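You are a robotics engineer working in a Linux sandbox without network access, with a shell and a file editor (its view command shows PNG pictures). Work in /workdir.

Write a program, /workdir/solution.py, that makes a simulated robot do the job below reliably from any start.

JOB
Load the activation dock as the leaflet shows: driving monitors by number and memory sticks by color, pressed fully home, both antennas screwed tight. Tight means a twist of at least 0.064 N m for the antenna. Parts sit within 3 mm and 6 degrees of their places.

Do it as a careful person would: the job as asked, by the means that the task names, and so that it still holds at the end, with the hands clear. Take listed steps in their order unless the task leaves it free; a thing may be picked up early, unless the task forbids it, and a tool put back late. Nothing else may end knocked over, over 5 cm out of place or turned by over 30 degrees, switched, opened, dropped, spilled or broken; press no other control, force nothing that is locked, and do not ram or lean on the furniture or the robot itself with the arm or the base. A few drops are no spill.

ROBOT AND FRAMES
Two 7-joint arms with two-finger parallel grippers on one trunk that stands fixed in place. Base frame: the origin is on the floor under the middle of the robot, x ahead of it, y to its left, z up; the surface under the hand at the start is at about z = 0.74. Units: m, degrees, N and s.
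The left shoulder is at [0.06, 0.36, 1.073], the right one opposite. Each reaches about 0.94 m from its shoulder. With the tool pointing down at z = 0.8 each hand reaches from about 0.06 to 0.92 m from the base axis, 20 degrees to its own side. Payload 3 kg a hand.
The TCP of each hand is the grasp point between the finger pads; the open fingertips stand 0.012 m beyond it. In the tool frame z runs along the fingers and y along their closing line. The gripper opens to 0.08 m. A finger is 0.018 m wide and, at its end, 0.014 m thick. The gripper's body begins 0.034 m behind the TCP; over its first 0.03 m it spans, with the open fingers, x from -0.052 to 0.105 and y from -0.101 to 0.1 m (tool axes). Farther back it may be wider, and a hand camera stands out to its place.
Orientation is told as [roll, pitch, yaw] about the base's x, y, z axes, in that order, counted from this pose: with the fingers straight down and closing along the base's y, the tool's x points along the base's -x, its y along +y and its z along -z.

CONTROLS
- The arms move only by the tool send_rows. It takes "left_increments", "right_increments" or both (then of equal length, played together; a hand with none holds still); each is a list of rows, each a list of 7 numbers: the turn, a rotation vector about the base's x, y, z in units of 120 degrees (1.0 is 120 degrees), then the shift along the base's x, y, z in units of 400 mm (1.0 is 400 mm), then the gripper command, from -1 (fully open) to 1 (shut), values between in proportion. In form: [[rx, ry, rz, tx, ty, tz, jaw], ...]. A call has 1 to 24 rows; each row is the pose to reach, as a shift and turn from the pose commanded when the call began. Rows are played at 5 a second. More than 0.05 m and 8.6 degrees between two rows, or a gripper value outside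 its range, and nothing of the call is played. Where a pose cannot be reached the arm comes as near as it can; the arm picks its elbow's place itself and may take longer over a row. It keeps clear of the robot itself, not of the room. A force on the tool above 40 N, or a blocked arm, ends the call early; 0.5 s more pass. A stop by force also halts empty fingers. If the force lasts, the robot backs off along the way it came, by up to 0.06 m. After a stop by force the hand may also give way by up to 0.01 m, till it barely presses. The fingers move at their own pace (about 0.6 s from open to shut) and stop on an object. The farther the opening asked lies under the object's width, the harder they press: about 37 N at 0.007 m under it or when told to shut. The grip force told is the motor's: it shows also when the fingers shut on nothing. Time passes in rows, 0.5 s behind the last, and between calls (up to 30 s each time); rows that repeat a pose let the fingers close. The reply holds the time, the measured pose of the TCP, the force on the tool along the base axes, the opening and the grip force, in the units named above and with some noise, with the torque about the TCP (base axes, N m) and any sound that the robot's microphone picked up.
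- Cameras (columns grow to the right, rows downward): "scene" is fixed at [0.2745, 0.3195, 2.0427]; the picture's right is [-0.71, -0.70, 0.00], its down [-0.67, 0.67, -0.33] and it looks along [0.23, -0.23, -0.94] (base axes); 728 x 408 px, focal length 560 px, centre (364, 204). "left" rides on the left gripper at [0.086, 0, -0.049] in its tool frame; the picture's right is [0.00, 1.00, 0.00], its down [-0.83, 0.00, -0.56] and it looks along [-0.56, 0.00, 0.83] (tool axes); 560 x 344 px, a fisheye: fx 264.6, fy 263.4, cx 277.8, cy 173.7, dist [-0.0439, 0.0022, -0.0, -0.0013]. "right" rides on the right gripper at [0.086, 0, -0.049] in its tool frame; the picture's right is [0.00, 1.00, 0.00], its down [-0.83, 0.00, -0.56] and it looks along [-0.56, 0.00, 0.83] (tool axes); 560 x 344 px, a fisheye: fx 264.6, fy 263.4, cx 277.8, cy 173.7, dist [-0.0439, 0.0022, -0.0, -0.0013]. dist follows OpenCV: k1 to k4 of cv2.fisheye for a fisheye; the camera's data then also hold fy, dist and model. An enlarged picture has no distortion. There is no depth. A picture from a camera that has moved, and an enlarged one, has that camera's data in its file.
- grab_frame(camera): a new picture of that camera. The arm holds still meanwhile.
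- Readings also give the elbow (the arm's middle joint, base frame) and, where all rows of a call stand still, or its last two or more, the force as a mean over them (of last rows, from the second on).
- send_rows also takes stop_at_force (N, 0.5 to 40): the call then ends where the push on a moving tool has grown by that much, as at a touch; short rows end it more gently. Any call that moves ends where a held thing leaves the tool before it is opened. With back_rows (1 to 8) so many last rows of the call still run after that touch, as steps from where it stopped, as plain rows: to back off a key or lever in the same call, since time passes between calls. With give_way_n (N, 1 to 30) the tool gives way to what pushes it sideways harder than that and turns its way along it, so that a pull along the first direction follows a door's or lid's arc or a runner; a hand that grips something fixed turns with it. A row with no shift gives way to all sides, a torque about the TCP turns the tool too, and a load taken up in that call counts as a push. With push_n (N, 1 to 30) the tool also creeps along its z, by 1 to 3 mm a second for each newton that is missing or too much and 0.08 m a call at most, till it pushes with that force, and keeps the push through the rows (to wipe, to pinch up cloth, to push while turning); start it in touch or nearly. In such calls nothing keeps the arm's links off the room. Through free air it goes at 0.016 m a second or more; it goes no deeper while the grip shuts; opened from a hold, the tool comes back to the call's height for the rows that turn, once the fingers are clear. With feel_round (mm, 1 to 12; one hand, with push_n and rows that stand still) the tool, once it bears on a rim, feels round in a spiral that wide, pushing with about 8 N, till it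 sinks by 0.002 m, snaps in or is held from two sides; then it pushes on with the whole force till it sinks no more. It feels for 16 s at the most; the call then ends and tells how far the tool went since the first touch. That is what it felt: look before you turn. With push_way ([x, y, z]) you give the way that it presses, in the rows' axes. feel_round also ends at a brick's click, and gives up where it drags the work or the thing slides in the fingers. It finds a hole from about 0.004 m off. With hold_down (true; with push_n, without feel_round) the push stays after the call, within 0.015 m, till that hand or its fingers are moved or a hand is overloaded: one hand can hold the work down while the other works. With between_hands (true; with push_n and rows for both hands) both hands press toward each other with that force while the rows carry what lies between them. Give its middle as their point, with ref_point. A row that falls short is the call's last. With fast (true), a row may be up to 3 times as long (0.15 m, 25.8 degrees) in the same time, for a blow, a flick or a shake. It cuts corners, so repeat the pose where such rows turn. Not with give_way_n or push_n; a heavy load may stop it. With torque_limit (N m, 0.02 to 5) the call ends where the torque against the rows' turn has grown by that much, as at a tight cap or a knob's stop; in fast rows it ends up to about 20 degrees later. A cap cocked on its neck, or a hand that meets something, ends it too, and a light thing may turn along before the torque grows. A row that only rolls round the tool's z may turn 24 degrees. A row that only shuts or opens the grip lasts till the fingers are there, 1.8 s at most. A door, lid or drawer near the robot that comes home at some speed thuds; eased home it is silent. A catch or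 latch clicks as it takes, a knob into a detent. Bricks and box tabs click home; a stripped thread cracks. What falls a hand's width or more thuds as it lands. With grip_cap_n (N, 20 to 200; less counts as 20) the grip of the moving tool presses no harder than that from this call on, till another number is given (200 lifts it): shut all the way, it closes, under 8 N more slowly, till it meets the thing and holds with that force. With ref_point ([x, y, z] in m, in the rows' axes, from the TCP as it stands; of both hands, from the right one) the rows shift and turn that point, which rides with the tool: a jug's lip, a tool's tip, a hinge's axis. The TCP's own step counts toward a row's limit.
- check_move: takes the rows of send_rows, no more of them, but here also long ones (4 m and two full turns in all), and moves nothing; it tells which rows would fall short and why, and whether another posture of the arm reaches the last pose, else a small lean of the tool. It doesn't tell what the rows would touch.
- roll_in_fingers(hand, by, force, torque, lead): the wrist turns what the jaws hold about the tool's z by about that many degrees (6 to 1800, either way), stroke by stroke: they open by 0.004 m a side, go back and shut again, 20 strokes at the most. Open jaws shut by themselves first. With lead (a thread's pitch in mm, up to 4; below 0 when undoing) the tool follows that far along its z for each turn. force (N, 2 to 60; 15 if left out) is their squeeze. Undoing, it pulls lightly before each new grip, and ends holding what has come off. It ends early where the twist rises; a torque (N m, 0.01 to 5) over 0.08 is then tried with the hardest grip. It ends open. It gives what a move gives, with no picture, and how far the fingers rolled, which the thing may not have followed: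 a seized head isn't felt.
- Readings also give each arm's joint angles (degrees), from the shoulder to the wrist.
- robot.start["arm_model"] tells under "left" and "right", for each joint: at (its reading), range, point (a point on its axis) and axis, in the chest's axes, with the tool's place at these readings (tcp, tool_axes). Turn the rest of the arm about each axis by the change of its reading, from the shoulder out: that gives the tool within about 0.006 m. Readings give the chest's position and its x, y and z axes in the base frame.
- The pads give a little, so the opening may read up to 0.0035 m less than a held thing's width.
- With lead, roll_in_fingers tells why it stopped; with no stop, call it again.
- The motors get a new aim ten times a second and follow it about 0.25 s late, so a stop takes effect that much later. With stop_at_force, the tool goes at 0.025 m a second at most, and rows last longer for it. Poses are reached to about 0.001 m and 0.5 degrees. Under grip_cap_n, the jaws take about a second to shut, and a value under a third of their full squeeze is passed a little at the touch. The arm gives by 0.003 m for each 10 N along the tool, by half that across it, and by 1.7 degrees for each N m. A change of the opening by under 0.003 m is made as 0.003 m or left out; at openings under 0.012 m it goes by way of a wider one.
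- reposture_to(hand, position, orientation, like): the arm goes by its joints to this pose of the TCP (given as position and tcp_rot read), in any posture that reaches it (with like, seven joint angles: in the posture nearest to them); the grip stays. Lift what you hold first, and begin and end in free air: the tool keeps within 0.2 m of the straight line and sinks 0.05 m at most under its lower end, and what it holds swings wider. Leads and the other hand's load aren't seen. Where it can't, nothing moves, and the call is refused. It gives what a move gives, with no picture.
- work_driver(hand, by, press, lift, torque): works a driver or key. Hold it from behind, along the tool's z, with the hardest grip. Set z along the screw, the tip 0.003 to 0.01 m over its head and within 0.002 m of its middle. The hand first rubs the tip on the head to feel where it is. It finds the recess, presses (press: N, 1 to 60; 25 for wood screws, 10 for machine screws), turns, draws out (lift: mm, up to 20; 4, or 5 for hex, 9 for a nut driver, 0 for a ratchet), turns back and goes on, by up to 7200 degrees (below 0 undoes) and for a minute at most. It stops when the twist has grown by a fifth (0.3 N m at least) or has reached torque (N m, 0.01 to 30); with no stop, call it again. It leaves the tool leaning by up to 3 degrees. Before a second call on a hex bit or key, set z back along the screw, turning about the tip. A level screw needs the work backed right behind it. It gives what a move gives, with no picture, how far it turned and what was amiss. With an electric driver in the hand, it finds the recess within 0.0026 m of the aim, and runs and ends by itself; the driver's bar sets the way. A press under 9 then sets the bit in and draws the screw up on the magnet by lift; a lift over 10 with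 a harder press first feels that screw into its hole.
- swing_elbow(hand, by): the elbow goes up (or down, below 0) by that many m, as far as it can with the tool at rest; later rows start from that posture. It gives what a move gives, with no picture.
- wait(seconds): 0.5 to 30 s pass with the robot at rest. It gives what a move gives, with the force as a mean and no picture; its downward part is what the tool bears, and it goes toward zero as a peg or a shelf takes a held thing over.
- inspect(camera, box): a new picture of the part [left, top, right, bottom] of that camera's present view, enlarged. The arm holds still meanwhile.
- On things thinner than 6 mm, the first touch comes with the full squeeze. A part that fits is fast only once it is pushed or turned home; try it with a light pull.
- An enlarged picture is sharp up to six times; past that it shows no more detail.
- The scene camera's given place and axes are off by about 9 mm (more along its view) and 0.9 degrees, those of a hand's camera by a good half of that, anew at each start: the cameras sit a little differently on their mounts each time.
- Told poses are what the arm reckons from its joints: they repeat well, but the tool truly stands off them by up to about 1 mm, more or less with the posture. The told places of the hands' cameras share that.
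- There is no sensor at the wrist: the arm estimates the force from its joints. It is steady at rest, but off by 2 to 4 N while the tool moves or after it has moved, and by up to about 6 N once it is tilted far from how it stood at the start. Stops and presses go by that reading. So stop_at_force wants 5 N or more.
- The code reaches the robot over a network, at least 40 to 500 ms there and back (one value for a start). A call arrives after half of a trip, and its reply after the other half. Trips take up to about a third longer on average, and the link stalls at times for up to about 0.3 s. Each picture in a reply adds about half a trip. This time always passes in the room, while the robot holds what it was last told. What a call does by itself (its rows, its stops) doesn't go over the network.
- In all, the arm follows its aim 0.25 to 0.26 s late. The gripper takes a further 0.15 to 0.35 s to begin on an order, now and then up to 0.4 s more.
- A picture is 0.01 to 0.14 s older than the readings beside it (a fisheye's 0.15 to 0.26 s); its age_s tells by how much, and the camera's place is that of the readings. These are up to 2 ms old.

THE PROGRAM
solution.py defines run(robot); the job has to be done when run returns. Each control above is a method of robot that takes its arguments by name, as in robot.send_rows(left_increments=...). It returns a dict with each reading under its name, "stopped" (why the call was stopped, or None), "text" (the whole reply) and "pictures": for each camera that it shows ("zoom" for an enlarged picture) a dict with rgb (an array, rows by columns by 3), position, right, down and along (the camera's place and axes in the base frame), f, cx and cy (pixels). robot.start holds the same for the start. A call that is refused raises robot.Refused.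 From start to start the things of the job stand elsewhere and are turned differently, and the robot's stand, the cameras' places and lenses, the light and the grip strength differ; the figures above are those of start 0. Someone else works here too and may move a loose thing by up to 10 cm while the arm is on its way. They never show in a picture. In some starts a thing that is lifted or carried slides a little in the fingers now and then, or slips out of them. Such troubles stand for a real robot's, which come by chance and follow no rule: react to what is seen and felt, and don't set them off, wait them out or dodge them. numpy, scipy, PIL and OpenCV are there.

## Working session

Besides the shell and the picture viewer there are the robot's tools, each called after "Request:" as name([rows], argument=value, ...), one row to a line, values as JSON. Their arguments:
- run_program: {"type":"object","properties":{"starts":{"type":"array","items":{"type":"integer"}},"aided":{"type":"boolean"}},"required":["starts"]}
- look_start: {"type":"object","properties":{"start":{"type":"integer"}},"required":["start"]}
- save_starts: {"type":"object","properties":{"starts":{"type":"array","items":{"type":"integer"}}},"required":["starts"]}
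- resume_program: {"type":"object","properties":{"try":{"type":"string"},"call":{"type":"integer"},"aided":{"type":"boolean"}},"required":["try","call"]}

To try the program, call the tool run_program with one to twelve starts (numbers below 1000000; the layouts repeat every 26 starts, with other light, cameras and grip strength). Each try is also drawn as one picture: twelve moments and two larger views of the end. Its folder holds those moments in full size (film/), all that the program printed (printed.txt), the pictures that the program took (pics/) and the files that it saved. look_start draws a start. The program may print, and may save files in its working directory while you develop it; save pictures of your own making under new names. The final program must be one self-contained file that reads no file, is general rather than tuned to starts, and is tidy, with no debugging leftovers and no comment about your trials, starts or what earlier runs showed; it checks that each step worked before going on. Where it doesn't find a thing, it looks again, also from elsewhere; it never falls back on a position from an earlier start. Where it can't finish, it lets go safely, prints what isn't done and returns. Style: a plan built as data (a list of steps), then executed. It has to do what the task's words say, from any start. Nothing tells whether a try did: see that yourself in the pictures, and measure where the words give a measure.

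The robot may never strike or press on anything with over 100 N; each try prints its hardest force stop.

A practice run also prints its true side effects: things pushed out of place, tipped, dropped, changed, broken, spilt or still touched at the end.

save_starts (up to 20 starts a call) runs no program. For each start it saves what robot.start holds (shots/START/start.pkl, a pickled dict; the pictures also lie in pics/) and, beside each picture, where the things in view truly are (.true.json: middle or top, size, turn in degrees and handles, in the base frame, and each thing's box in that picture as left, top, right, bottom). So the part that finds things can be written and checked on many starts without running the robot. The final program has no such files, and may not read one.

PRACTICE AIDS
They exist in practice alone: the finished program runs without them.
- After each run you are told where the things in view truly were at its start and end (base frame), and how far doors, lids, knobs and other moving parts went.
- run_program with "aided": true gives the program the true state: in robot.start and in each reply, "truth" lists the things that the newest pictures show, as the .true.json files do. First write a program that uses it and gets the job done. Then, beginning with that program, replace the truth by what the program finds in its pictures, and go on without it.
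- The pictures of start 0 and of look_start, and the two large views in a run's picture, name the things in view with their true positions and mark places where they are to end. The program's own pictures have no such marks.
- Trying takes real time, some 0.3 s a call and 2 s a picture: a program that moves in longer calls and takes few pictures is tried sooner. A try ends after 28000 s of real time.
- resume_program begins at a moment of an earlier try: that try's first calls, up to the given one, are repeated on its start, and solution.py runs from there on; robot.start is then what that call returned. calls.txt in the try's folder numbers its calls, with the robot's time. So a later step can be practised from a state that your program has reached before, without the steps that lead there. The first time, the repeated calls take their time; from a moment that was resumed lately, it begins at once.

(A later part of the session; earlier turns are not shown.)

```bash
cd /workdir && cat src/a_geom.py src/b_model.py src/e_plan.py
```

```text
"""Load the activation dock: six driving monitors, two memory sticks, two antennas.

The hand cameras are calibrated on the dock. Every part is found by fitting its shape to
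close-up pictures, and every grasp is chosen for reach and for clearance from all known things.
Lengths are in metres, angles in degrees, poses are 4 x 4 matrices in the base frame.
"""
import itertools
from dataclasses import dataclass, field

import cv2
import numpy as np
from scipy.spatial import ConvexHull
from scipy.spatial.transform import Rotation


class Trouble(Exception):
    """A step did not work out; it may be tried again."""


# ---------------------------------------------------------------- geometry

MM = 0.001
X, Y, Z = np.eye(3)


def unit(v):
    return v / np.maximum(np.linalg.norm(v, axis=-1, keepdims=True), 1e-12)


def turn(axis, degrees):
    return Rotation.from_rotvec(unit(np.asarray(axis, float)) * np.radians(degrees)).as_matrix()


def pose(position=(0, 0, 0), rotation=np.eye(3)):
    result = np.eye(4)
    result[:3, :3], result[:3, 3] = rotation, position
    return result


def inverse(frame):
    return pose(-frame[:3, :3].T @ frame[:3, 3], frame[:3, :3].T)


def apply(frame, points):
    return np.asarray(points, float) @ frame[:3, :3].T + frame[:3, 3]


def shifted(frame, shift):
    return pose(frame[:3, 3] + shift, frame[:3, :3])


def turned(frame, axis, degrees, about=None):
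    """The frame turned about a base-frame axis through its origin, or through `about`."""
    about = frame[:3, 3] if about is None else about
    rotation = turn(axis, degrees)
    return pose(about + rotation @ (frame[:3, 3] - about), rotation @ frame[:3, :3])


def nudged(frame, step):
    """The frame after a small shift (step[:3]) and turn (step[3:], radians) about its origin."""
    return pose(frame[:3, 3] + step[:3], Rotation.from_rotvec(step[3:]).as_matrix() @ frame[:3, :3])


def difference(frame, reference):
    """The step that nudges `reference` onto `frame`."""
    rotation = Rotation.from_matrix(frame[:3, :3] @ reference[:3, :3].T)
    return np.r_[frame[:3, 3] - reference[:3, 3], rotation.as_rotvec()]


def gap(frame, reference):
    """Distance and angle between two poses."""
    step = difference(frame, reference)
    return np.linalg.norm(step[:3]), np.degrees(np.linalg.norm(step[3:]))


def angle_between(a, b):
    return np.degrees(np.arccos(np.clip(unit(a) @ unit(b), -1, 1)))


def heading(v):
    return np.degrees(np.arctan2(v[1], v[0]))


def wrapped(degrees):
    return (degrees + 180) % 360 - 180


def dot(a, b):
    return (a * b).sum(axis=-1, keepdims=True)


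def facing(direction):
    """A rotation whose z lies along the direction."""
    along = unit(direction)
    across = unit(np.cross(along, np.eye(3)[np.argmin(np.abs(along))]))
    return np.array([across, np.cross(along, across), along]).T


def cube(centre, half):
    return centre + np.array(half) * np.array(list(itertools.product((-1, 1), repeat=3)))


def flat_pose(x, y, z, yaw):
    return pose((x, y, z), turn(Z, yaw))


def raised(frame, height):
    """The frame lifted to at least this height."""
    return shifted(frame, max(0, height - frame[2, 3]) * Z)


class Piece:
    """A convex solid: the hull of some corners (given in mm), rounded off by a radius."""

    def __init__(self, corners, radius=0.0, colour=None):
        self.corners = np.array(corners, float) * MM
        self.radius = radius * MM
        self.colour = colour
        self.planes = np.unique(ConvexHull(self.corners).equations.round(7), axis=0)
        self.planes[:, 3] -= self.radius
        self.middle = self.corners.mean(axis=0)
        self.extremes = self.corners + self.radius * np.sign(self.corners - self.middle)
        self.size = np.linalg.norm(self.extremes - self.middle, axis=1).max()

    def distance(self, points):
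        """How far each point lies outside (a lower bound; below 0 inside)."""
        return (points @ self.planes[:, :3].T + self.planes[:, 3]).max(axis=-1)

    def surface(self, spacing):
        """Points spread over the surface."""
        low, high = self.extremes.min(axis=0), self.extremes.max(axis=0)
        axes = [np.linspace(a, b, int(np.ceil((b - a) / spacing)) + 1) for a, b in zip(low, high)]
        points = np.stack(np.meshgrid(*axes), axis=-1).reshape(-1, 3)
        heights = points @ self.planes[:, :3].T + self.planes[:, 3]
        distance = heights.max(axis=1, keepdims=True)
        points = points - distance * self.planes[heights.argmax(axis=1), :3]
        return points[np.abs(distance[:, 0]) < 0.5 * spacing]

    def crossing(self, eye, points, margin=0.0):
        """Where the rays from the eye to the points enter, in ray lengths; inf where they miss."""
        height = self.planes[:, :3] @ eye + self.planes[:, 3] - margin
        slope = (points - eye) @ self.planes[:, :3].T
        at = -height / np.where(np.abs(slope) < 1e-12, 1e-12, slope)
        enter = np.where(slope < 0, at, -np.inf).max(axis=1)
        leave = np.where(slope >= 0, at, np.inf).min(axis=1)
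        return np.where((enter < leave) & (leave > 0), enter, np.inf)

    def outline(self, eye, spacing):
        """Points along the silhouette seen from the eye, with their outward normals."""
        local = (self.corners - eye) @ facing(self.middle - eye)
        flat = (1000 * local[:, :2] / local[:, 2:]).astype(np.float32)
        ring = self.corners[cv2.convexHull(flat, returnPoints=False)[:, 0]]
        points, normals = [np.empty((0, 3))], [np.empty((0, 3))]
        for a, b in zip(ring, np.roll(ring, -1, axis=0)):
            normal = np.cross(a - eye, b - eye)
            count = int(round(np.linalg.norm(normal) / np.linalg.norm(a - eye) / spacing))
            normal = unit(normal) * np.sign(normal @ (a - self.middle))
            share = (np.arange(count)[:, None] + 0.5) / max(count, 1)
            points.append(a + share * (b - a) + self.radius * normal)
            normals.append(np.tile(normal, (count, 1)))
        return np.vstack(points), np.vstack(normals)


def block(xs, ys, zs, radius=0.0, colour=None):
    spans = [(low + radius, high - radius) for low, high in (xs, ys, zs)]
    return Piece(list(itertools.product(*spans)), radius, colour)


def lathe(levels, colour=None, sides=16):
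    """A solid of revolution about z from (z, radius) pairs."""
    angles = np.arange(sides) * 2 * np.pi / sides
    return Piece([(r * np.cos(a), r * np.sin(a), z) for z, r in levels for a in angles], 0, colour)


# ---------------------------------------------------------------- the things

TABLE = 0.74
DOCK_HEIGHT = 0.034
HOLDER_HEIGHT = 0.020
PLUG_DEPTH = 0.012

# Hue, its tolerance (degrees) and the least saturation, after balancing on the dock's white.
COLOURS = {"red": (0, 11, 0.42), "orange": (22, 11, 0.60), "yellow": (47, 11, 0.42),
           "green": (126, 28, 0.22), "blue": (220, 16, 0.28), "purple": (280, 32, 0.19),
           "pink": (336, 17, 0.34), "wood": (30, 11, 0.29), "gold": (43, 11, 0.50)}


def obd_plug():
    corners = [(side * (half - inset), y - np.sign(y) * inset, z) for side in (-1, 1)
               for half, y in ((19, -8), (15, 8)) for z, inset in ((-8, 0), (-18.7, 0), (-20, 0.9))]
    return Piece(corners, 0, "black")


@dataclass(eq=False)
class Part:
    """A thing to be fitted. Its z points up when it is home; its plug or nut is at the bottom."""

    name: str
    shape: list
    core: tuple          # opposite corners (mm) of the region that the pads should press on
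    grips: tuple         # (closing axis, width, drawback)
    seat: float          # height of its origin over the dock when it is home
    number: int = None
    round: bool = False
    pose: np.ndarray = None
    home: np.ndarray = None

    @property
    def corners(self):
        return np.vstack([piece.extremes for piece in self.shape])

    @property
    def centre(self):
        return self.pose[:3, 3]


def monitor(number, colour):
    """x runs along its length, y towards the narrow side of the plug and the top of its number."""
    shape = [block((-23, 23), (-12, 12), (-2, 20), 3, colour),
             block((-23, 23), (-12, 12), (-8, -2), 0.7, "black"), obd_plug()]
    return Part(f"monitor {number}", shape, ((-20, -9, -6), (20, 9, 17)),
                ((Y, 0.024, 0), (X, 0.046, 0.3), (Z, 0.040, 0.6)), 0.008, number)


def stick(colour):
    shape = [block((-9.5, 9.5), (-4.5, 4.5), (-13, 25), 2, colour),
             block((-6, 6), (-2.25, 2.25), (-25, -13))]
    return Part(f"{colour} stick", shape, ((-8, -3, -11), (8, 3, 23)),
                ((Y, 0.009, 0), (X, 0.019, 0.2)), 0.013)


def antenna(name):
    shape = [lathe([(-21, 6.4), (9, 6.5), (29.6, 4.7), (31, 3.4)], "black"),
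             lathe([(-31, 6.1), (-21, 6.1)], "gold")]
    return Part(name, shape, ((-3, -3, -16), (3, 3, 14)), ((Y, 0.013, 0),), 0.033, round=True)


HOLDER_SHAPE = [block((-53, 53), (-90, 90), (-10, 10), 0, "wood")]

# The dock's origin is on its top face, amid the sockets; x runs right and y back.
SOCKETS = {1: (-70, 33), 2: (0, 33), 3: (70, 33), 4: (-70, -33), 5: (0, -33), 6: (70, -33)}
PORTS = {"purple": (-128, -33), "pink": (128, -33)}
STUDS = {"left": (-128, 44), "right": (128, 44)}
DOCK_SHAPE = [block((-150, 150), (-72, 68), (-34, 0))]
DOCK_SHAPE += [block((x - 12, x + 12), ys, (-34, -30), 0, "black")
               for x in (-112, 112) for ys in ((-96, -72), (68, 92))]
DOCK_SHAPE += [block((x - 5, x + 5), (y - 5, y + 5), (0, 12)) for x, y in STUDS.values()]


def rectangle(x, y, half_x, half_y):
    return [(x - half_x, y - half_y), (x + half_x, y - half_y),
            (x + half_x, y + half_y), (x - half_x, y + half_y)]


def dock_marks():
    """The dock's printed frames and its openings: (corners anticlockwise in mm, colour)."""
    marks = []
    for x, y in SOCKETS.values():
        marks.append((rectangle(x, y, 26.1, 15.1), "white"))
        marks.append(([(x - 20.2, y - 9), (x + 20.2, y - 9), (x + 15.7, y + 9), (x - 15.7, y + 9)],
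                      "black"))
    for colour, (x, y) in PORTS.items():
        marks.append((rectangle(x, y, 13, 9), colour))
    return marks


DOCK_MARKS = dock_marks()
DOCK_PRINT = [Piece([(x, y, z) for x, y in corners for z in (-1, 0)], 0, colour)
              for corners, colour in DOCK_MARKS]

# The leaflet's origin is the middle of its foot; it leans back along y.
LEAFLET_SHAPE = [Piece([(x, y, z) for x in (-210, 210) for y, z in ((0, 0), (193, 265), (193, 0))],
                       0, "white")]

# Another job's things stand to the right of the work area; the hands stay above them.
NEIGHBOUR_SHAPE = [block((385, 800), (-260, 300), (-34, 30))]

# The gripper in the tool frame. A finger's y counts outwards from its pad.
FINGER = [block((-10.3, 10.3), (0, 14.5), (-3, 12.4)),
          Piece([(x, y, z) for x in (-11, 11)
                 for y, z in ((0, -3), (14.5, -3), (26.5, -25), (26.5, -34), (0, -34))])]
PALM = [Piece([(x, y, z) for y in (-101, 101) for half, z in ((21, -34), (31, -60), (31, -100))
               for x in (-half, half)]),
        block((-53, -20), (-20, 20), (-84, -44))]
HAND = PALM + [Piece([(x, y, z) for y in (-28, 28)
                      for x, z in ((20, -60), (78, -43), (99, -49), (112, -69), (100, -105), (20, -105))]),
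               lathe([(-270, 62), (-130, 58), (-100, 46)], sides=8)]


# ---------------------------------------------------------------- clearance

def surface_of(pieces, spacing):
    return np.vstack([points for piece in pieces for points in (piece.extremes, piece.surface(spacing))])


HAND_POINTS = np.vstack([surface_of(HAND[:-1], 9 * MM), surface_of(HAND[-1:], 25 * MM)])
FINGER_POINTS = surface_of(FINGER, 5.5 * MM)


def finger_points(opening):
    """Points on both fingers, for one opening or for an array of them."""
    one = FINGER_POINTS + np.multiply.outer(opening, Y / 2)[..., None, :]
    return np.concatenate([one, one * (1, -1, 1)], axis=-2)


def carried(frames, points):
    """The points, given in each of the frames, in the base frame."""
    frames = np.float32(frames)
    return np.float32(points) @ frames[:, :3, :3].transpose(0, 2, 1) + frames[:, None, :3, 3]


class Relief:
    """The heights of all known things over the table, a millimetre a cell."""

    CORNER, CELLS = (0.2, -0.8), (1100, 1500)

    def __init__(self, bodies):
        heights = np.full(self.CELLS, TABLE, np.float32)
        for frame, pieces in bodies:
            for piece in pieces:
                (x0, x1), (y0, y1) = ((cells.min(), cells.max() + 1)
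                                      for cells in self.cells(apply(frame, piece.extremes)))
                spots = np.mgrid[x0:x1, y0:y1].reshape(2, -1).T * MM + self.CORNER
                sky = np.r_[spots.mean(axis=0), 100.0]
                at = piece.crossing(apply(inverse(frame), sky),
                                    apply(inverse(frame), np.c_[spots, np.full(len(spots), TABLE)]))
                top = (sky[2] + at * (TABLE - sky[2])).reshape(x1 - x0, y1 - y0)
                heights[x0:x1, y0:y1] = np.maximum(heights[x0:x1, y0:y1], top)
        self.maps = {0: heights}

    def cells(self, points):
        return tuple(np.int32(np.clip((points[..., axis] - corner) / MM + 0.5, 0, cells - 1))
                     for axis, (corner, cells) in enumerate(zip(self.CORNER, self.CELLS)))

    def under(self, points, margin):
        """The greatest height within a margin (mm) of each point."""
        if margin not in self.maps:
            disc = cv2.getStructuringElement(cv2.MORPH_ELLIPSE, (2 * abs(margin) + 1,) * 2)
            self.maps[margin] = (cv2.dilate if margin > 0 else cv2.erode)(self.maps[0], disc)
        return self.maps[margin][self.cells(points)]

    def headroom(self, points, margin):
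        """How far each set of points could sink before it meets something."""
        return (points[..., 2] - self.under(points, margin)).min(axis=-1)

    def crowding(self, tools, widths):
        """A cost for how tight it is for a hand at each pose, and how far it may open there."""
        costs, openings = np.full(len(tools), np.inf), widths.copy()
        todo = np.arange(len(tools))
        for play, margin, cost in ((7, 5, 0.0), (5, 3, 0.3), (3, 2, 1.0), (2, 1, 2.0), (2, -2, 6.0)):
            openings[todo] = widths[todo] + 2 * play * MM
            free = self.headroom(carried(tools[todo], finger_points(openings[todo])), margin) > 1.8 * MM
            costs[todo[free]], todo = cost, todo[~free]
        todo = np.flatnonzero(np.isfinite(costs))
        for margin, cost in ((11, 0.5), (6, 1.0), (3, np.inf)):
            todo = todo[self.headroom(carried(tools[todo], HAND_POINTS), margin) < margin * MM]
            costs[todo] += cost
        return costs, openings


# ---------------------------------------------------------------- choosing grasps

PAD = np.array([(x, 0, z) for x in np.linspace(-8, 8, 7) for z in np.linspace(-6, 11, 7)]) * MM
MOST_TILT = 66


@dataclass
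class Transfer:
    """One way to take a part and set it down."""

    cost: float
    arm: Arm
    pick: np.ndarray     # the tool's pose where it takes the part
    grip: np.ndarray     # the part's pose in the tool
    goal: np.ndarray     # the part's pose where it is set down
    width: float
    opening: float

    @property
    def place(self):
        return self.goal @ inverse(self.grip)


def spun(frame, step):
    return [frame @ pose(rotation=turn(Z, angle)) for angle in range(0, 360, step)]


def grasps(part, frame):
    """All ways to take a part with level jaws: tool poses, grips, widths, spans and drawbacks."""
    frames = [frame]
    if part.round:
        frame = frame @ pose(rotation=turn(Z, heading(frame[2, :2])))
        frames = spun(frame, 20)[:9] if abs(frame[2, 2]) > 0.95 else [frame]
    low, high = np.array(part.core) * MM
    found = []
    for frame, (axis, width, drawback) in itertools.product(frames, part.grips):
        closing = frame[:3, :3] @ axis
        level = unit(closing * (1, 1, 0))
        slant = angle_between(closing, level)
        if slant > 36:
            continue
        settled = turned(frame, np.cross(closing, level), slant)
        span = max(width, 2 * np.abs((apply(frame, part.corners) - frame[:3, 3]) @ level).max())
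        across = np.eye(3)[axis == 0]
        middle = across.T @ across @ (low + high) / 2
        spots = middle + np.array(list(itertools.product(range(-15, 16, 3), repeat=2))) @ across * MM
        upright = frame[2, 2] > 0.95
        for half_turn, pitch in itertools.product((-90, 90), range(-64, 65, 8 if upright else 4)):
            tools = np.tile(tool_pose((0, 0, 0), heading(level) + half_turn, pitch), (len(spots), 1, 1))
            tools[:, :3, 3] = apply(settled, spots)
            grips = np.linalg.inv(tools) @ settled
            pads = carried(inverse(settled) @ tools, PAD)
            touch = (((pads >= low) & (pads <= high)) | (axis != 0)).all(axis=-1)
            hold = touch.mean(axis=1) / min(1, np.abs(across @ (high - low)).min() / 0.018)
            contact = (pads * touch[..., None]).sum(axis=1) / np.maximum(touch.sum(axis=1), 1)[:, None]
            flaws = (drawback + slant / 15 + 2 * np.maximum(0, 1 - hold)
                     + np.linalg.norm((contact - middle) * (1, 1, 0.4) * (axis == 0), axis=1) / 0.012)
            sound = ((hold > 0.25) & (carried(grips, part.corners)[..., 2].min(axis=1) > -0.030)
                     & (carried(tools, FINGER[0].extremes)[..., 2].min(axis=1) > TABLE + 1.8 * MM))
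            found += [(tools[i], grips[i], width, span, flaws[i]) for i in np.flatnonzero(sound)]
    return [np.array(column) for column in zip(*found)]


def effort(arm, tools):
    """A cost for leaning and straining; endless where the arm cannot go."""
    strain, lean = arm.strain(tools), tilt(tools)
    return np.where((strain < 0.9) & (lean <= MOST_TILT), 2.5 * strain + lean / 50, np.inf)


def transfers(part, frame, goals, arms, relief):
    """The best ways to bring a part from a pose to one of the (pose, cost) goals, best first."""
    options = grasps(part, frame)
    if not options or not goals:
        return []
    picks, grips, widths, spans, flaws = options
    targets, holds = np.array([goal for goal, _ in goals]), np.linalg.inv(grips)
    pairs = [np.empty((0, 4))]
    for number, arm in enumerate(arms):
        start = flaws + effort(arm, picks)
        for index, (goal, cost) in enumerate(goals):
            ups = goal[2, :3] @ holds[:, :3, :3]
            able = np.flatnonzero(np.isfinite(start) & (np.abs(ups[:, 1]) < 0.1) & (ups[:, 2] < -0.4))
            costs = cost + start[able] + effort(arm, goal @ holds[able])
            pairs.append(np.c_[costs, np.tile((number, index), (len(able), 1)), able][np.isfinite(costs)])
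    costs, (arm_of, goal_of, grasp_of) = np.vstack(pairs)[:, 0], np.vstack(pairs)[:, 1:].astype(int).T
    room, openings = np.full(len(picks), np.inf), spans.copy()
    used = np.unique(grasp_of)
    room[used], openings[used] = relief.crowding(picks[used], spans[used])
    costs += room[grasp_of]
    order = np.argsort(costs)[:min(np.isfinite(costs).sum(), 8000)]
    best = {}
    for first in range(0, len(order), 200):
        batch = order[first:first + 200]
        if costs[batch[0]] > min([transfer.cost + 0.4 for transfer in best.values()], default=np.inf):
            break
        places = targets[goal_of[batch]] @ holds[grasp_of[batch]]
        totals = costs[batch] + relief.crowding(places, widths[grasp_of[batch]])[0]
        for total, place, number, index, i in zip(totals, places, *(of[batch] for of in (arm_of, goal_of, grasp_of))):
            kind = (number, index, widths[i], round(heading(picks[i, :3, 1]) / 60))
            if total < (best[kind].cost if kind in best else np.inf):
                best[kind] = Transfer(total, arms[number], picks[i], grips[i], targets[index],
                                      widths[i], openings[i])
    for transfer in best.values():
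        twists = transfer.arm.posture(np.array([transfer.pick, transfer.place]))[3]
        transfer.cost += np.ptp(twists) / 500
    return sorted(best.values(), key=lambda transfer: transfer.cost)


def free_spots(dock, relief, near, count):
    """Places on the table with room all round, as (point, cost), the roomiest and nearest first."""
    spots = plane_grid(dock @ pose((0, -0.03, -DOCK_HEIGHT)), 0.26, 0.16, 0.02).reshape(-1, 3)
    costs = np.linalg.norm(spots - near, axis=1) * 3 + np.maximum(0, spots[:, 0] - 0.68) * 8
    for margin, cost in ((38, np.inf), (52, 1.0), (70, 0.5), (95, 0.3)):
        ring = np.array([turn(Z, angle) @ X * (margin - 11) * MM for angle in range(0, 360, 12)] + [0 * X])
        costs[(relief.under(spots[:, None] + ring, 11) > TABLE + MM).any(axis=1)] += cost
    chosen = []
    while len(chosen) < count and np.isfinite(costs.min()):
        best = costs.argmin()
        chosen.append((spots[best] * (1, 1, 0) + TABLE * Z, costs[best]))
        costs[np.linalg.norm(spots - spots[best], axis=1) < 0.05] = np.inf
    return chosen


def resting(part, spots, attitude):
    """Goals that have the part rest in an attitude at the spots, turned every way."""
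    height = -(part.corners @ attitude.T)[:, 2].min()
    return [(pose(spot + height * Z, turn(Z, yaw) @ attitude), cost)
            for spot, cost in spots for yaw in range(0, 360, 30)]


def onward(part, frame, home, arms, relief, spots):
    """Transfers to the part's place; for a monitor that is not upright, to stand it on the table."""
    if part.number and frame[2, 2] < 0.9:
        return transfers(part, frame, resting(part, spots, np.eye(3)), arms, relief)
    homes = [home] if part.number else spun(home, 20 if part.round else 180)
    return transfers(part, frame, [(goal, 0) for goal in homes], arms, relief)


def detours(part, frame, home, arms, relief, spots):
    """Transfers that only move the part to where it can be taken better, best first."""
    attitudes = [turn(X, 90), turn(X, -90)] + [np.eye(3)] * bool(part.number)
    goals = [goal for attitude in attitudes for goal in resting(part, spots, attitude)]
    found, following = [], {}
    for transfer in transfers(part, frame, goals, arms, relief):
        key = transfer.goal.tobytes()
        if key not in following and len(following) < 12:
            following[key] = onward(part, transfer.goal, home, arms, relief, spots)
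        if following.get(key):
            transfer.cost += following[key][0].cost
            found.append(transfer)
    return sorted(found, key=lambda transfer: transfer.cost)


def routes(part, home, arms, relief, dock):
    """The transfers worth trying next for a part, best first."""
    spots = free_spots(dock, relief, (part.centre + home[:3, 3]) / 2, 3)
    found = onward(part, part.pose, home, arms, relief, spots)
    if not found or found[0].cost > 9:
        found += detours(part, part.pose, home, arms, relief, spots)
    return sorted(found, key=lambda transfer: transfer.cost)
```

```bash
cd /workdir && cat src/c_vision.py src/c_vision2.py
```

```text
# ---------------------------------------------------------------- pictures

# The told place of a hand camera in the tool frame (x right, y down, z along the view).
CAMERA = pose((0.086, 0, -0.0493), turn(Y, -34.23) @ turn(Z, 90))


def ramp(value, low, high):
    return np.clip((value - low) / (high - low), 0, 1)


def likeness(rgb, colour):
    """From 0 to 1, how well white-balanced pixels match a named colour."""
    shape = rgb.shape[:-1]
    hsv = cv2.cvtColor(np.ascontiguousarray(rgb, np.float32).reshape(-1, 1, 3), cv2.COLOR_RGB2HSV)
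    hue, saturation, value = (hsv[:, 0, channel].reshape(shape) for channel in range(3))
    if colour == "black":
        return ramp(value, 0.62, 0.22)
    if colour == "white":
        return ramp(rgb.min(axis=-1), 0.40, 1.0) * ramp(saturation, 0.30, 0.10)
    wanted, slack, least = COLOURS[colour]
    match = ramp(np.abs(wrapped(hue - wanted)), slack + 5, slack - 5) * ramp(value, 0.10, 0.22)
    match *= ramp(saturation, least - 0.12, least + 0.12)
    return match * ramp(saturation, 0.68, 0.56) if colour == "wood" else match


class View:
    """A white-balanced picture and the camera that took it."""

    def __init__(self, picture, opening=0.0):
        self.lens, self.opening = picture, opening
        axes = np.array([picture["right"], picture["down"], picture["along"]], float).T
        self.told = pose(picture["position"], Rotation.from_matrix(axes).as_matrix())
        self.raw = cv2.GaussianBlur(picture["rgb"].astype(np.float32), (0, 0), 0.8)
        self.adjust(180.0, np.eye(4))

    def adjust(self, white, mount, shift=np.zeros(3)):
        """Sets the white balance, the camera's error on its mount and the arm's own error."""
        self.image = self.raw / np.float32(white)
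        self.tool = shifted(self.told, shift) @ inverse(CAMERA)
        self.camera = shifted(self.told, shift) @ mount
        self.eye = self.camera[:3, 3]

    def pixels(self, points):
        return project(self.lens, apply(inverse(self.camera), points))

    def shows(self, points, border=2):
        height, width = self.image.shape[:2]
        pixels = self.pixels(points)
        inside = ((pixels >= border) & (pixels < (width - border, height - border))).all(axis=-1)
        if self.lens.get("model") == "fisheye":
            inside &= np.linalg.norm(pixels - (width / 2, height / 2), axis=-1) < 0.48 * width
        return inside

    def colours(self, points):
        """The colours seen towards an (m, n, 3) array of points."""
        pixels = self.pixels(points).astype(np.float32)
        return cv2.remap(self.image, pixels, None, cv2.INTER_LINEAR, borderMode=cv2.BORDER_REPLICATE)

    def pixel_size(self, point):
        return np.linalg.norm(point - self.eye) / self.lens["f"]


def project(lens, local):
    """Pixels of points given in the camera's own frame."""
    if lens.get("model") == "fisheye":
        radius = np.maximum(np.hypot(local[..., 0], local[..., 1]), 1e-9)
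        theta = np.arctan2(radius, local[..., 2])
        bent = theta * (1 + sum(k * np.minimum(theta, 1.3) ** (2 * i + 2)
                                for i, k in enumerate(lens["dist"])))
        flat = local[..., :2] * (bent / radius)[..., None]
    else:
        flat = local[..., :2] / np.maximum(local[..., 2:], 1e-3)
    return flat * (lens["f"], lens.get("fy", lens["f"])) + (lens["cx"], lens["cy"])


def plane_grid(frame, half_x, half_y, spacing):
    """Points of the frame's xy plane, laid out like a picture with x to the right and y up."""
    xs = np.arange(-round(half_x / spacing), round(half_x / spacing) + 1) * spacing
    ys = np.arange(round(half_y / spacing), -round(half_y / spacing) - 1, -1) * spacing
    return apply(frame, np.stack(np.broadcast_arrays(xs[None, :], ys[:, None], 0.0), axis=-1))


def own_hand(view):
    """The parts of the gripper that stand in a hand camera's view."""
    fingers = [view.tool @ pose(rotation=turn(Z, yaw)) @ pose(view.opening / 2 * Y) for yaw in (0, 180)]
    return [(view.tool, PALM)] + [(frame, FINGER) for frame in fingers]


def hidden(eye, points, bodies, margin=0.0):
    """Which points lie behind one of the bodies, each a (pose, pieces) pair."""
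    mask = np.zeros(len(points), bool)
    rays = unit(points - eye)
    for frame, pieces in bodies:
        back = inverse(frame)
        for piece in pieces:
            towards = apply(frame, piece.middle) - eye
            near = rays @ towards > np.sqrt(max(0, towards @ towards - (piece.size + 2 * margin) ** 2))
            if near.any():
                mask[near] |= piece.crossing(apply(back, eye), apply(back, points[near]), margin) < 1
    return mask


# ---------------------------------------------------------------- fitting shapes to edges

def silhouette(pieces, spacing=1.2 * MM):
    """An edge model: for an eye in the thing's frame, it yields (points, normals, colour)."""
    def edges(eye):
        for piece in pieces:
            if piece.colour is None:
                continue
            points, normals = piece.outline(eye, spacing)
            keep = np.ones(len(points), bool)
            for other in pieces:
                if other is not piece:
                    at = other.crossing(eye, points + 0.4 * MM * normals)
                    keep &= np.isinf(at) if other.colour == piece.colour else at > 1
            yield points[keep], normals[keep], piece.colour
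    return edges


def printed(marks, spacing=2.5 * MM, corner=2 * MM):
    """An edge model of flat polygons in the thing's xy plane."""
    samples = {}
    for corners, colour in marks:
        corners = np.c_[np.array(corners, float) * MM, np.zeros(len(corners))]
        for a, b in zip(corners, np.roll(corners, -1, axis=0)):
            length, way = np.linalg.norm(b - a), unit(b - a)
            along = np.linspace(corner, length - corner, max(2, int(length / spacing)))
            samples.setdefault(colour, []).extend((a + s * way, way) for s in along)
    samples = {colour: np.array(pairs) for colour, pairs in samples.items()}

    def edges(eye):
        for colour, pairs in samples.items():
            points, ways = pairs[:, 0], pairs[:, 1]
            yield points, unit(np.cross(ways, eye - points)), colour
    return edges


DOCK_EDGES = printed(DOCK_MARKS)


def pad_edges(eye):
    """An edge model of the dark pads of the open fingers, in the tool frame."""
    points, normals = [], []
    for side in (-1, 1):
        for a, b, outward in (((10.55, 42, 8.06), (10.55, 47, 8.06), Z),
                              ((10.55, 48.14, 8.06), (10.75, 48.08, -7.25), Y),
                              ((10.75, 46.73, -7.25), (-5.6, 46.73, -7.25), Y),
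                              ((-5.6, 42, -7.25), (-5.6, 45.7, -7.25), -Z)):
            a, b, outward = (np.array(v) * (MM, side * MM, MM) for v in (a, b, outward))
            normal = unit(np.cross(a - eye, b - eye))
            points.extend(np.linspace(a, b, 14)[1:-1])
            normals.extend([normal * np.sign(normal @ outward)] * 12)
    yield np.array(points), np.array(normals), "black"


def measure_edges(view, model, frame, reach, bodies=()):
    """Looks across the model's edges for where each colour ends.

    Returns the points and normals, how far out the edge was seen, and how clearly.
    """
    found = [np.empty((0, 8))]
    bodies = () if model is pad_edges else [*own_hand(view), *bodies]
    for points, normals, colour in model(apply(inverse(frame), view.eye)):
        points, normals = apply(frame, points), normals @ frame[:3, :3].T
        keep = view.shows(points + reach * normals) & view.shows(points - reach * normals)
        keep &= ~hidden(view.eye, points, bodies, min(reach, 1.5 * MM))
        points, normals = points[keep], normals[keep]
        if not len(points):
            continue
        step = max(0.7 * view.pixel_size(points.mean(axis=0)), reach / 20)
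        count = int(np.ceil(reach / step)) + 4
        offsets = np.arange(-count, count + 1) * step
        strip = points[:, None] + offsets[None, :, None] * normals[:, None]
        aside = 1.5 * step * unit(np.cross(normals, points - view.eye))[:, None]
        profile = sum(view.colours(strip + k * aside) for k in (-1, 0, 1)) / 3
        drop = cv2.filter2D(likeness(profile, colour).astype(np.float32), -1,
                            np.float32([[1, 2.2, 2, 0, -2, -2.2, -1]]) / 5.2)
        peak = 4 + (drop * (1 - 0.4 * (offsets / offsets[-1]) ** 2))[:, 4:-4].argmax(axis=1)
        index = np.arange(len(peak))
        window = profile[index[:, None], peak[:, None] + np.arange(-4, 5)]
        contrast = unit(window[:, 0] - window[:, -1])
        slope = np.maximum(-(np.diff(window, axis=1) * contrast[:, None]).sum(axis=2), 1e-6) ** 2
        fine = slope @ np.arange(-3.5, 4) / slope.sum(axis=1)
        found.append(np.c_[points, normals, offsets[peak] + fine * step,
                           ramp(drop[index, peak], 0.03, 0.18)])
    found = np.vstack(found)
    return found[:, :3], found[:, 3:6], found[:, 6], found[:, 7]


def robust_step(jacobian, offsets, weights, scale, stiffness, pull):
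    """Least squares that shrugs off stray edges, with springs that pull the step towards `pull`."""
    step = np.zeros(jacobian.shape[1])
    for softness in (4, 2, 1, 1, 1):
        trust = weights / (1 + ((jacobian @ step - offsets) / (softness * scale)) ** 2) ** 2
        normal = jacobian.T @ (jacobian * trust[:, None]) + stiffness
        step = np.linalg.solve(normal, jacobian.T @ (trust * offsets) + stiffness @ pull)
    return step


def springs(firmness, axes=np.eye(3)):
    """Stiffness against three shifts and three turns along the given axes.

    A firmness of 1 holds as one edge point would (for turns, one that is 20 mm out).
    """
    rotation = np.kron(np.eye(2), axes)
    return rotation @ np.diag(np.array(firmness) * np.repeat([1, 0.02 ** 2], 3)) @ rotation.T


FREE, FIXED = 0.02, 1e5
ON_A_LEVEL = springs([FREE, FREE, FIXED, FIXED, FIXED, FREE])
PLUMB = springs([FREE, FREE, FREE, FIXED, FIXED, FREE])
ANY_WAY = springs([FREE] * 6)


def fit(views, model, start, stiffness, reaches=(4, 2.5, 1.2, 0.7), bodies=()):
    """Fits a pose to the edges in the views; returns it and the share of edges that agree."""
    frame, agreement = start, 0.0
    for reach in np.array(reaches) * MM:
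        measured = [measure_edges(view, model, frame, reach, bodies) for view in views]
        points, normals, offsets, weights = (np.concatenate(part) for part in zip(*measured))
        if len(points) < 10:
            return start, 0.0
        jacobian = np.c_[normals, np.cross(points - frame[:3, 3], normals)]
        step = robust_step(jacobian, offsets, weights, 0.3 * reach, stiffness,
                           difference(start, frame))
        frame = nudged(frame, step)
        agreement = np.mean(weights * (np.abs(jacobian @ step - offsets) < 0.5 * reach))
    return frame, agreement


# ---------------------------------------------------------------- the dock

def match_pattern(image, grid, pattern, half_sizes, yaws):
    """Slides and turns a pattern (1 mm a pixel, origin in the middle) over a picture of a plane.

    Returns the best correlation and the pattern's pose there.
    """
    spacing = np.linalg.norm(grid[0, 1] - grid[0, 0])
    image = np.float32(image + 0.3 * (np.indices(image.shape).sum(axis=0) % 2))
    pattern = cv2.GaussianBlur(pattern, (0, 0), 0.8 * spacing / MM)
    best = (-1, None)
    for yaw in yaws:
        local = plane_grid(flat_pose(0, 0, 0, -yaw), *half_sizes, spacing)[..., :2] / MM
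        template = cv2.remap(pattern, np.float32(local * (1, -1) + len(pattern) // 2), None,
                             cv2.INTER_LINEAR, borderMode=cv2.BORDER_REPLICATE)
        _, score, _, (column, row) = cv2.minMaxLoc(
            cv2.matchTemplate(image, template, cv2.TM_CCOEFF_NORMED))
        if score > best[0]:
            middle = grid[row + template.shape[0] // 2, column + template.shape[1] // 2]
            best = score, flat_pose(*middle, yaw + heading(grid[0, 1] - grid[0, 0]))
    return best


def drawn(polygons, background, size=441):
    """A pattern from (corners in mm, value) pairs."""
    pattern = np.full((size, size), background, np.float32)
    for corners, value in polygons:
        cv2.fillConvexPoly(pattern, np.int32(np.round(np.array(corners) * (1, -1) + size // 2)), value)
    return pattern


def spot_dock(views):
    """The dock's rough pose by its pattern of sockets, and the view that shows it best."""
    grid = plane_grid(flat_pose(0.7, 0, TABLE + DOCK_HEIGHT, -90), 0.5, 0.35, 3 * MM)
    pattern = drawn([(corners, float(colour == "white")) for corners, colour in DOCK_MARKS[:12]], 0.5)
    matches = [(*match_pattern(view.colours(grid).mean(axis=2), grid, pattern, (0.111, 0.066),
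                               range(-40, 41, 2)), view) for view in views]
    score, dock, view = max(matches, key=lambda match: match[0])
    if score < 0.6:
        raise Trouble("the dock is not in view")
    return dock, view


def dock_white(view, dock):
    """The raw colour of the white socket frames."""
    spots = [[(x + dx, y + dy, 0) for dx in (-18, -6, 6, 18) for dy in (-12, 12)]
             for x, y in SOCKETS.values()]
    pixels = view.pixels(apply(dock, np.array(spots) * MM)).astype(np.float32)
    return np.median(cv2.remap(view.raw, pixels, None, cv2.INTER_LINEAR).reshape(-1, 3), axis=0)


def calibrate(dock_views, pad_view, dock, white):
    """Finds the camera's true mount and the dock's pose together; also the share that agrees."""
    views = [pad_view, *dock_views]
    for view in views:
        view.adjust(white, np.eye(4))
    pads, _ = fit([pad_view], pad_edges, pad_view.tool, springs([FREE] * 3 + [30] * 3),
                  (12, 8, 5, 3, 1.5))
    mount = inverse(pad_view.told) @ pad_view.tool @ inverse(pads) @ pad_view.told
    stiffness = np.zeros((12, 12))
    stiffness[:6, :6] = springs([FREE, FREE, 100, 1e4, 1e4, FREE])
    stiffness[6:, 6:] = ANY_WAY
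    for reach in np.array([8, 6, 4, 2.5, 1.5, 1.2]) * MM:
        rows = []
        for view in views:
            view.adjust(white, mount)
            on_dock = view is not pad_view
            points, normals, offsets, weights = (
                measure_edges(view, DOCK_EDGES, dock, reach) if on_dock
                else measure_edges(view, pad_edges, view.tool, reach / 2))
            axes = view.camera[:3, :3]
            rows.append(np.c_[on_dock * np.c_[normals, np.cross(points - dock[:3, 3], normals)],
                              -normals @ axes, -np.cross(points - view.eye, normals) @ axes,
                              offsets, weights * (1 if on_dock else 10)])
        rows = np.vstack(rows)
        level = flat_pose(*dock[:2, 3], TABLE + DOCK_HEIGHT, heading(dock[:3, 0]))
        step = robust_step(rows[:, :12], rows[:, 12], rows[:, 13], 0.35 * reach, stiffness,
                           np.r_[difference(level, dock), np.zeros(6)])
        dock, mount = nudged(dock, step[:6]), mount @ nudged(np.eye(4), step[6:])
    agree = np.abs(rows[:, :12] @ step - rows[:, 12]) < 0.6 * MM
    return dock, mount, np.average(agree, weights=rows[:, 13] + 0.1)


# ---------------------------------------------------------------- finding things

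def telling(view, points, colour, bodies):
    """Which points the view shows, neither behind a known thing nor before one of that colour."""
    alike = [(frame, [piece for piece in pieces if piece.colour == colour]) for frame, pieces in bodies]
    seen = view.shows(points)
    seen[seen] = ~hidden(view.eye, points[seen], [*own_hand(view), *bodies], 1 * MM)
    seen[seen] = ~hidden(view.eye, 3 * points[seen] - 2 * view.eye, alike, 2 * MM)
    return seen


def blend(views, points, colour, bodies):
    """How well an (m, n, 3) array of points matches the colour, averaged over the views."""
    total, count = 0.0, 0.2 * len(views)
    for view in views:
        seen = telling(view, points, colour, bodies)
        total, count = total + seen * likeness(view.colours(points), colour), count + seen
    return np.float32(1.2 * total / count)


def spot_leaflet(views, dock):
    """The leaflet's pose, by the bright edge along its foot."""
    grid = plane_grid(dock @ pose((0, 0.21, -DOCK_HEIGHT)), 0.45, 0.13, 3 * MM)
    image = blend(views, grid, "white", [(dock, DOCK_SHAPE)])
    edge = ramp(cv2.filter2D(image, -1, np.float32([[1], [0], [0], [0], [-1]])), 0.03, 0.15)
    score, leaflet = match_pattern(edge, grid, drawn([(rectangle(0, 0, 210, 5), 1.0)], 0, 521),
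                                   (0.235, 0.018), range(-24, 25))
    if score < 0.5:
        return None
    sheet = plane_grid(leaflet @ pose((0, 0.035, 0.048), turn(X, 54)), 0.33, 0.045, 3 * MM)
    rise = np.gradient(np.median(blend(views, sheet, "white", [(dock, DOCK_SHAPE)]), axis=0))
    return leaflet @ pose((np.argmax(rise[:-140] - rise[140:]) - 40) * 3 * MM * X)


def spot_holder(views, dock, sign):
    """The pose of the wooden holder to the left (sign 1) or right of the dock."""
    grid = plane_grid(dock @ pose((-0.26 * sign, 0, HOLDER_HEIGHT - DOCK_HEIGHT)), 0.25, 0.30, 4 * MM)
    solid = [(dock, DOCK_SHAPE)]
    score, holder = match_pattern(blend(views, grid, "wood", solid), grid,
                                  drawn([(rectangle(0, 0, 53, 90), 1.0)], 0), (0.07, 0.107),
                                  range(-90, 90, 3))
    if score < 0.5:
        return None
    return fit(views, silhouette(HOLDER_SHAPE, 4 * MM), shifted(holder, -HOLDER_HEIGHT / 2 * Z),
               ON_A_LEVEL, (8, 5, 3), solid)[0]


def inside(points, bodies, margin=0.0):
    """Which points lie in one of the bodies, or within the margin of it."""
    mask = np.zeros(points.shape[:-1], bool)
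    for frame, pieces in bodies:
        local = apply(inverse(frame), points)
        for piece in pieces:
            near = np.linalg.norm(local - piece.middle, axis=-1) < piece.size + 2 * margin
            mask[near] |= piece.distance(local[near]) < margin
    return mask


def likely_places(views, dock, colour, bodies, count):
    """Where over the table all views show a small lump of the colour, likeliest first."""
    grid = np.array([plane_grid(dock @ pose((0.02, -0.01, level * MM - DOCK_HEIGHT)), 0.38, 0.25, 5 * MM)
                     for level in (6, 16, 28, 40, 52, 64)])
    levels = [blend(views, level, colour, bodies) for level in grid]
    share = np.array([cv2.morphologyEx(level, cv2.MORPH_TOPHAT, np.ones((13, 13))) for level in levels])
    if colour == "black":
        share = np.array([cv2.morphologyEx(level, cv2.MORPH_TOPHAT, np.ones((6, 6))) for level in share])
    share *= ~inside(grid, bodies, 3 * MM)
    for _ in range(count):
        best = np.unravel_index(share.argmax(), share.shape)
        if share[best] < 0.15:
            return
        yield grid[best]
        share[np.linalg.norm((grid - grid[best])[..., :2], axis=-1) < 0.035] = 0


def centre_of(views, rough, colour, bodies):
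    """The middle of the coloured lump next to a rough place."""
    steps = np.arange(-10, 11) * 3 * MM
    points = rough + np.stack(np.meshgrid(steps, steps, steps), axis=-1).reshape(21, -1, 3)
    share = blend(views, points, colour, bodies)
    share *= (points[..., 2] > TABLE) & ~inside(points, bodies)
    weights = np.maximum(share - 0.7 * share.max(), 0) + 1e-9
    return np.average(points.reshape(-1, 3), axis=0, weights=weights.ravel())


class Patch:
    """The piece of a view round a point, for scoring filled silhouettes."""

    HALF, SPACING = 30, 1.6 * MM

    def __init__(self, view, centre, pieces, bodies):
        self.camera = pose(view.eye, facing(centre - view.eye))
        self.focal = np.linalg.norm(centre - view.eye) / self.SPACING
        self.pieces = pieces
        half = self.HALF * self.SPACING
        grid = plane_grid(pose(centre, self.camera[:3, :3]), half, half, self.SPACING)[::-1]
        nearer = grid + 0.02 * unit(view.eye - grid)
        gains = [np.zeros(grid.shape[:2])] * (len(pieces) + 1)
        for index, piece in enumerate(pieces):
            if piece.colour:
                match = np.float32(likeness(view.colours(grid), piece.colour))
                if piece.colour != "black":
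                    match = cv2.morphologyEx(match, cv2.MORPH_CLOSE, np.ones((5, 5)))
                gains[index + 1] = telling(view, nearer, piece.colour, bodies) * (match - 0.4)
        self.gains = np.array(gains)
        self.worth = np.mean(self.gains[1, 15:-15, 15:-15] != 0) ** 3 / self.focal

    def scores(self, frames, floor):
        """For each pose, how far the pixels of its silhouette above the floor bear it out."""
        pixels = []
        for piece in self.pieces:
            corners = np.einsum("nij,kj->nki", frames[:, :3, :3], piece.extremes) + frames[:, None, :3, 3]
            corners[..., 2] = np.maximum(corners[..., 2], floor)
            local = apply(inverse(self.camera), corners)
            pixels.append(np.int32(16 * (local[..., :2] / local[..., 2:] * self.focal + self.HALF)))
        eye_heights = ((self.camera[:3, 3] - frames[:, :3, 3]) * frames[:, :3, 2]).sum(axis=1)
        spans = np.array([(p.extremes[:, 2].min(), p.extremes[:, 2].max()) for p in self.pieces])
        result = np.zeros(len(frames))
        for number, height in enumerate(eye_heights):
            labels = np.zeros(self.gains.shape[1:], np.uint8)
            for index in np.argsort(-np.abs(spans - height).sum(axis=1)):
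                cv2.fillConvexPoly(labels, cv2.convexHull(pixels[index][number]), int(index) + 1, shift=4)
            result[number] = np.take_along_axis(self.gains, labels[None], 0).sum()
        return result


def attitudes(round_part):
    """Rotations that cover every way a part may lie; its half turn is left open."""
    for lean in (0, 30, 60, 90, 120, 150, 180):
        for azimuth in range(0, 360 if 0 < lean < 180 else 180, 20):
            for spin in range(0, 180 if 0 < lean < 180 and not round_part else 1, 30):
                yield turn(Z, azimuth) @ turn(X, lean) @ turn(Z, spin)


def squared(frame, round_part, within):
    """The frame with its steepest axis set plumb (a round part's axis: plumb or level), if near."""
    axis = frame[:3, 2] if round_part else frame[:3, np.abs(frame[2, :3]).argmax()]
    aim = unit(axis * (1, 1, 0)) if round_part and abs(axis[2]) < 0.7 else Z * np.sign(axis[2])
    off = angle_between(axis, aim)
    return turned(frame, np.cross(axis, aim), off) if off < within else frame


def refine(views, start, part, bodies):
    """A part's pose fitted to close views, resting squarely if the edges allow; and the agreement."""
    reaches = (5, 4, 3, 2, 1.2, 0.8)
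    free, agreement = fit(views, silhouette(part.shape), start, ANY_WAY, reaches, bodies)
    square = fit(views, silhouette(part.shape), squared(free, part.round, 20), PLUMB, reaches, bodies)
    return square if square[1] > agreement - 0.06 else (free, agreement)


def search(views, rough, part, bodies):
    """The pose of a part near a rough place, with the share of its edges that agree."""
    shape, round_part = part.shape, part.round
    centre = centre_of(views, rough, shape[0].colour, bodies)
    column = np.array([(*centre[:2], z) for z in np.arange(TABLE, centre[2], MM)] + [(*centre[:2], TABLE)])
    floor = max([TABLE, *column[inside(column, bodies), 2]])
    patches = sorted((Patch(view, centre, shape, bodies) for view in views), key=lambda p: -p.worth)[:5]

    def scores(frames):
        return sum(patch.scores(np.array(frames), floor) for patch in patches)

    frames = [pose(centre - rotation @ shape[0].middle, rotation) for rotation in attitudes(round_part)]
    ranked = [frames[index] for index in np.argsort(-scores(frames))]
    seeds = [next(frame for frame in ranked if frame[2, 2] > 0.99)]
    for frame in ranked:
        if len(seeds) < 5 and all(angle_between(frame[:3, 2], seed[:3, 2]) > 45 for seed in seeds):
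            seeds.append(frame)
    found = []
    for frame in seeds:
        for size in (4, 4, 4, 2, 2):
            steps = np.diag([MM] * 3 + [0.04] * 3) * size
            tries = [frame] + [nudged(frame, step) for step in (*steps, *-steps)]
            frame = tries[scores(tries).argmax()]
        for start, stiffness in ((frame, ANY_WAY), (squared(frame, round_part, 25), PLUMB)):
            fitted, agreement = fit(views, silhouette(shape), start, stiffness, (4, 3, 2, 1.5), bodies)
            found.append((scores([fitted])[0], agreement, fitted))
    best = max(1, *(area for area, _, _ in found))
    _, agreement, frame = max(found, key=lambda entry: entry[0] / best + entry[1])
    return frame, agreement


# The centre lines of the printed digits, in mm on a monitor's top face.
DIGITS = {
    1: [(-4, 4.2), (0.3, 6.8), (0.3, -6.5), (-4, -6.5), (4.3, -6.5)],
    2: [(-4, 3.6), (-2.8, 6), (-0.2, 6.8), (2.6, 5.8), (3.5, 3.2), (2, 0.5), (-2.5, -3.3),
        (-4, -6.4), (4, -6.4)],
    3: [(-4, 4.2), (-2.5, 6.3), (0, 6.8), (2.6, 5.8), (3.3, 3.4), (2, 0.9), (-0.8, 0.2),
        (2.4, -0.5), (3.8, -3.2), (2.7, -5.9), (0, -6.7), (-2.8, -6), (-4.2, -3.8)],
    4: [(4.8, -3.4), (-4.6, -3.4), (1.6, 6.6), (2.4, 6.6), (2.4, -6.6)],
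    5: [(3.8, 6.6), (-3.2, 6.6), (-3.7, 0.3), (-1.5, 1.6), (0.7, 1.8), (3.2, 0.4), (3.9, -2.5),
        (2.8, -5.6), (0, -6.7), (-2.6, -6), (-4, -4)],
    6: [(3.4, 4.8), (2.2, 6.4), (0, 6.8), (-2.6, 5.3), (-3.8, 1), (-3.6, -3.2), (-2.3, -5.9),
        (0.2, -6.7), (2.8, -5.6), (3.8, -2.6), (2.9, 0.4), (0.5, 1.4), (-1.8, 0.7), (-3.6, -1.5)],
}


def read_number(views, frame):
    """The number on an upright monitor (None if unclear), and its pose with the number upright."""
    readings = []
    for view, half_turn in itertools.product(views, (0, 180)):
        candidate = frame @ pose(rotation=turn(Z, half_turn))
        rgb = view.colours(plane_grid(candidate @ pose(0.02 * Z), 0.0105, 0.0115, 0.25 * MM))
        ink = np.float32(np.linalg.norm(rgb - np.median(rgb, axis=(0, 1)), axis=-1))
        for number, line in DIGITS.items():
            template = np.zeros((73, 61), np.float32)
            cv2.polylines(template, [np.int32(np.round(np.array(line) * (4, -4) + (30, 36)))], False, 1, 10)
            score = cv2.matchTemplate(ink, cv2.GaussianBlur(template, (0, 0), 1), cv2.TM_CCOEFF_NORMED)
            readings.append((score.max(), number, candidate))
    score, number, candidate = max(readings, key=lambda reading: reading[0])
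    return (number if score > 0.72 else None), candidate
```

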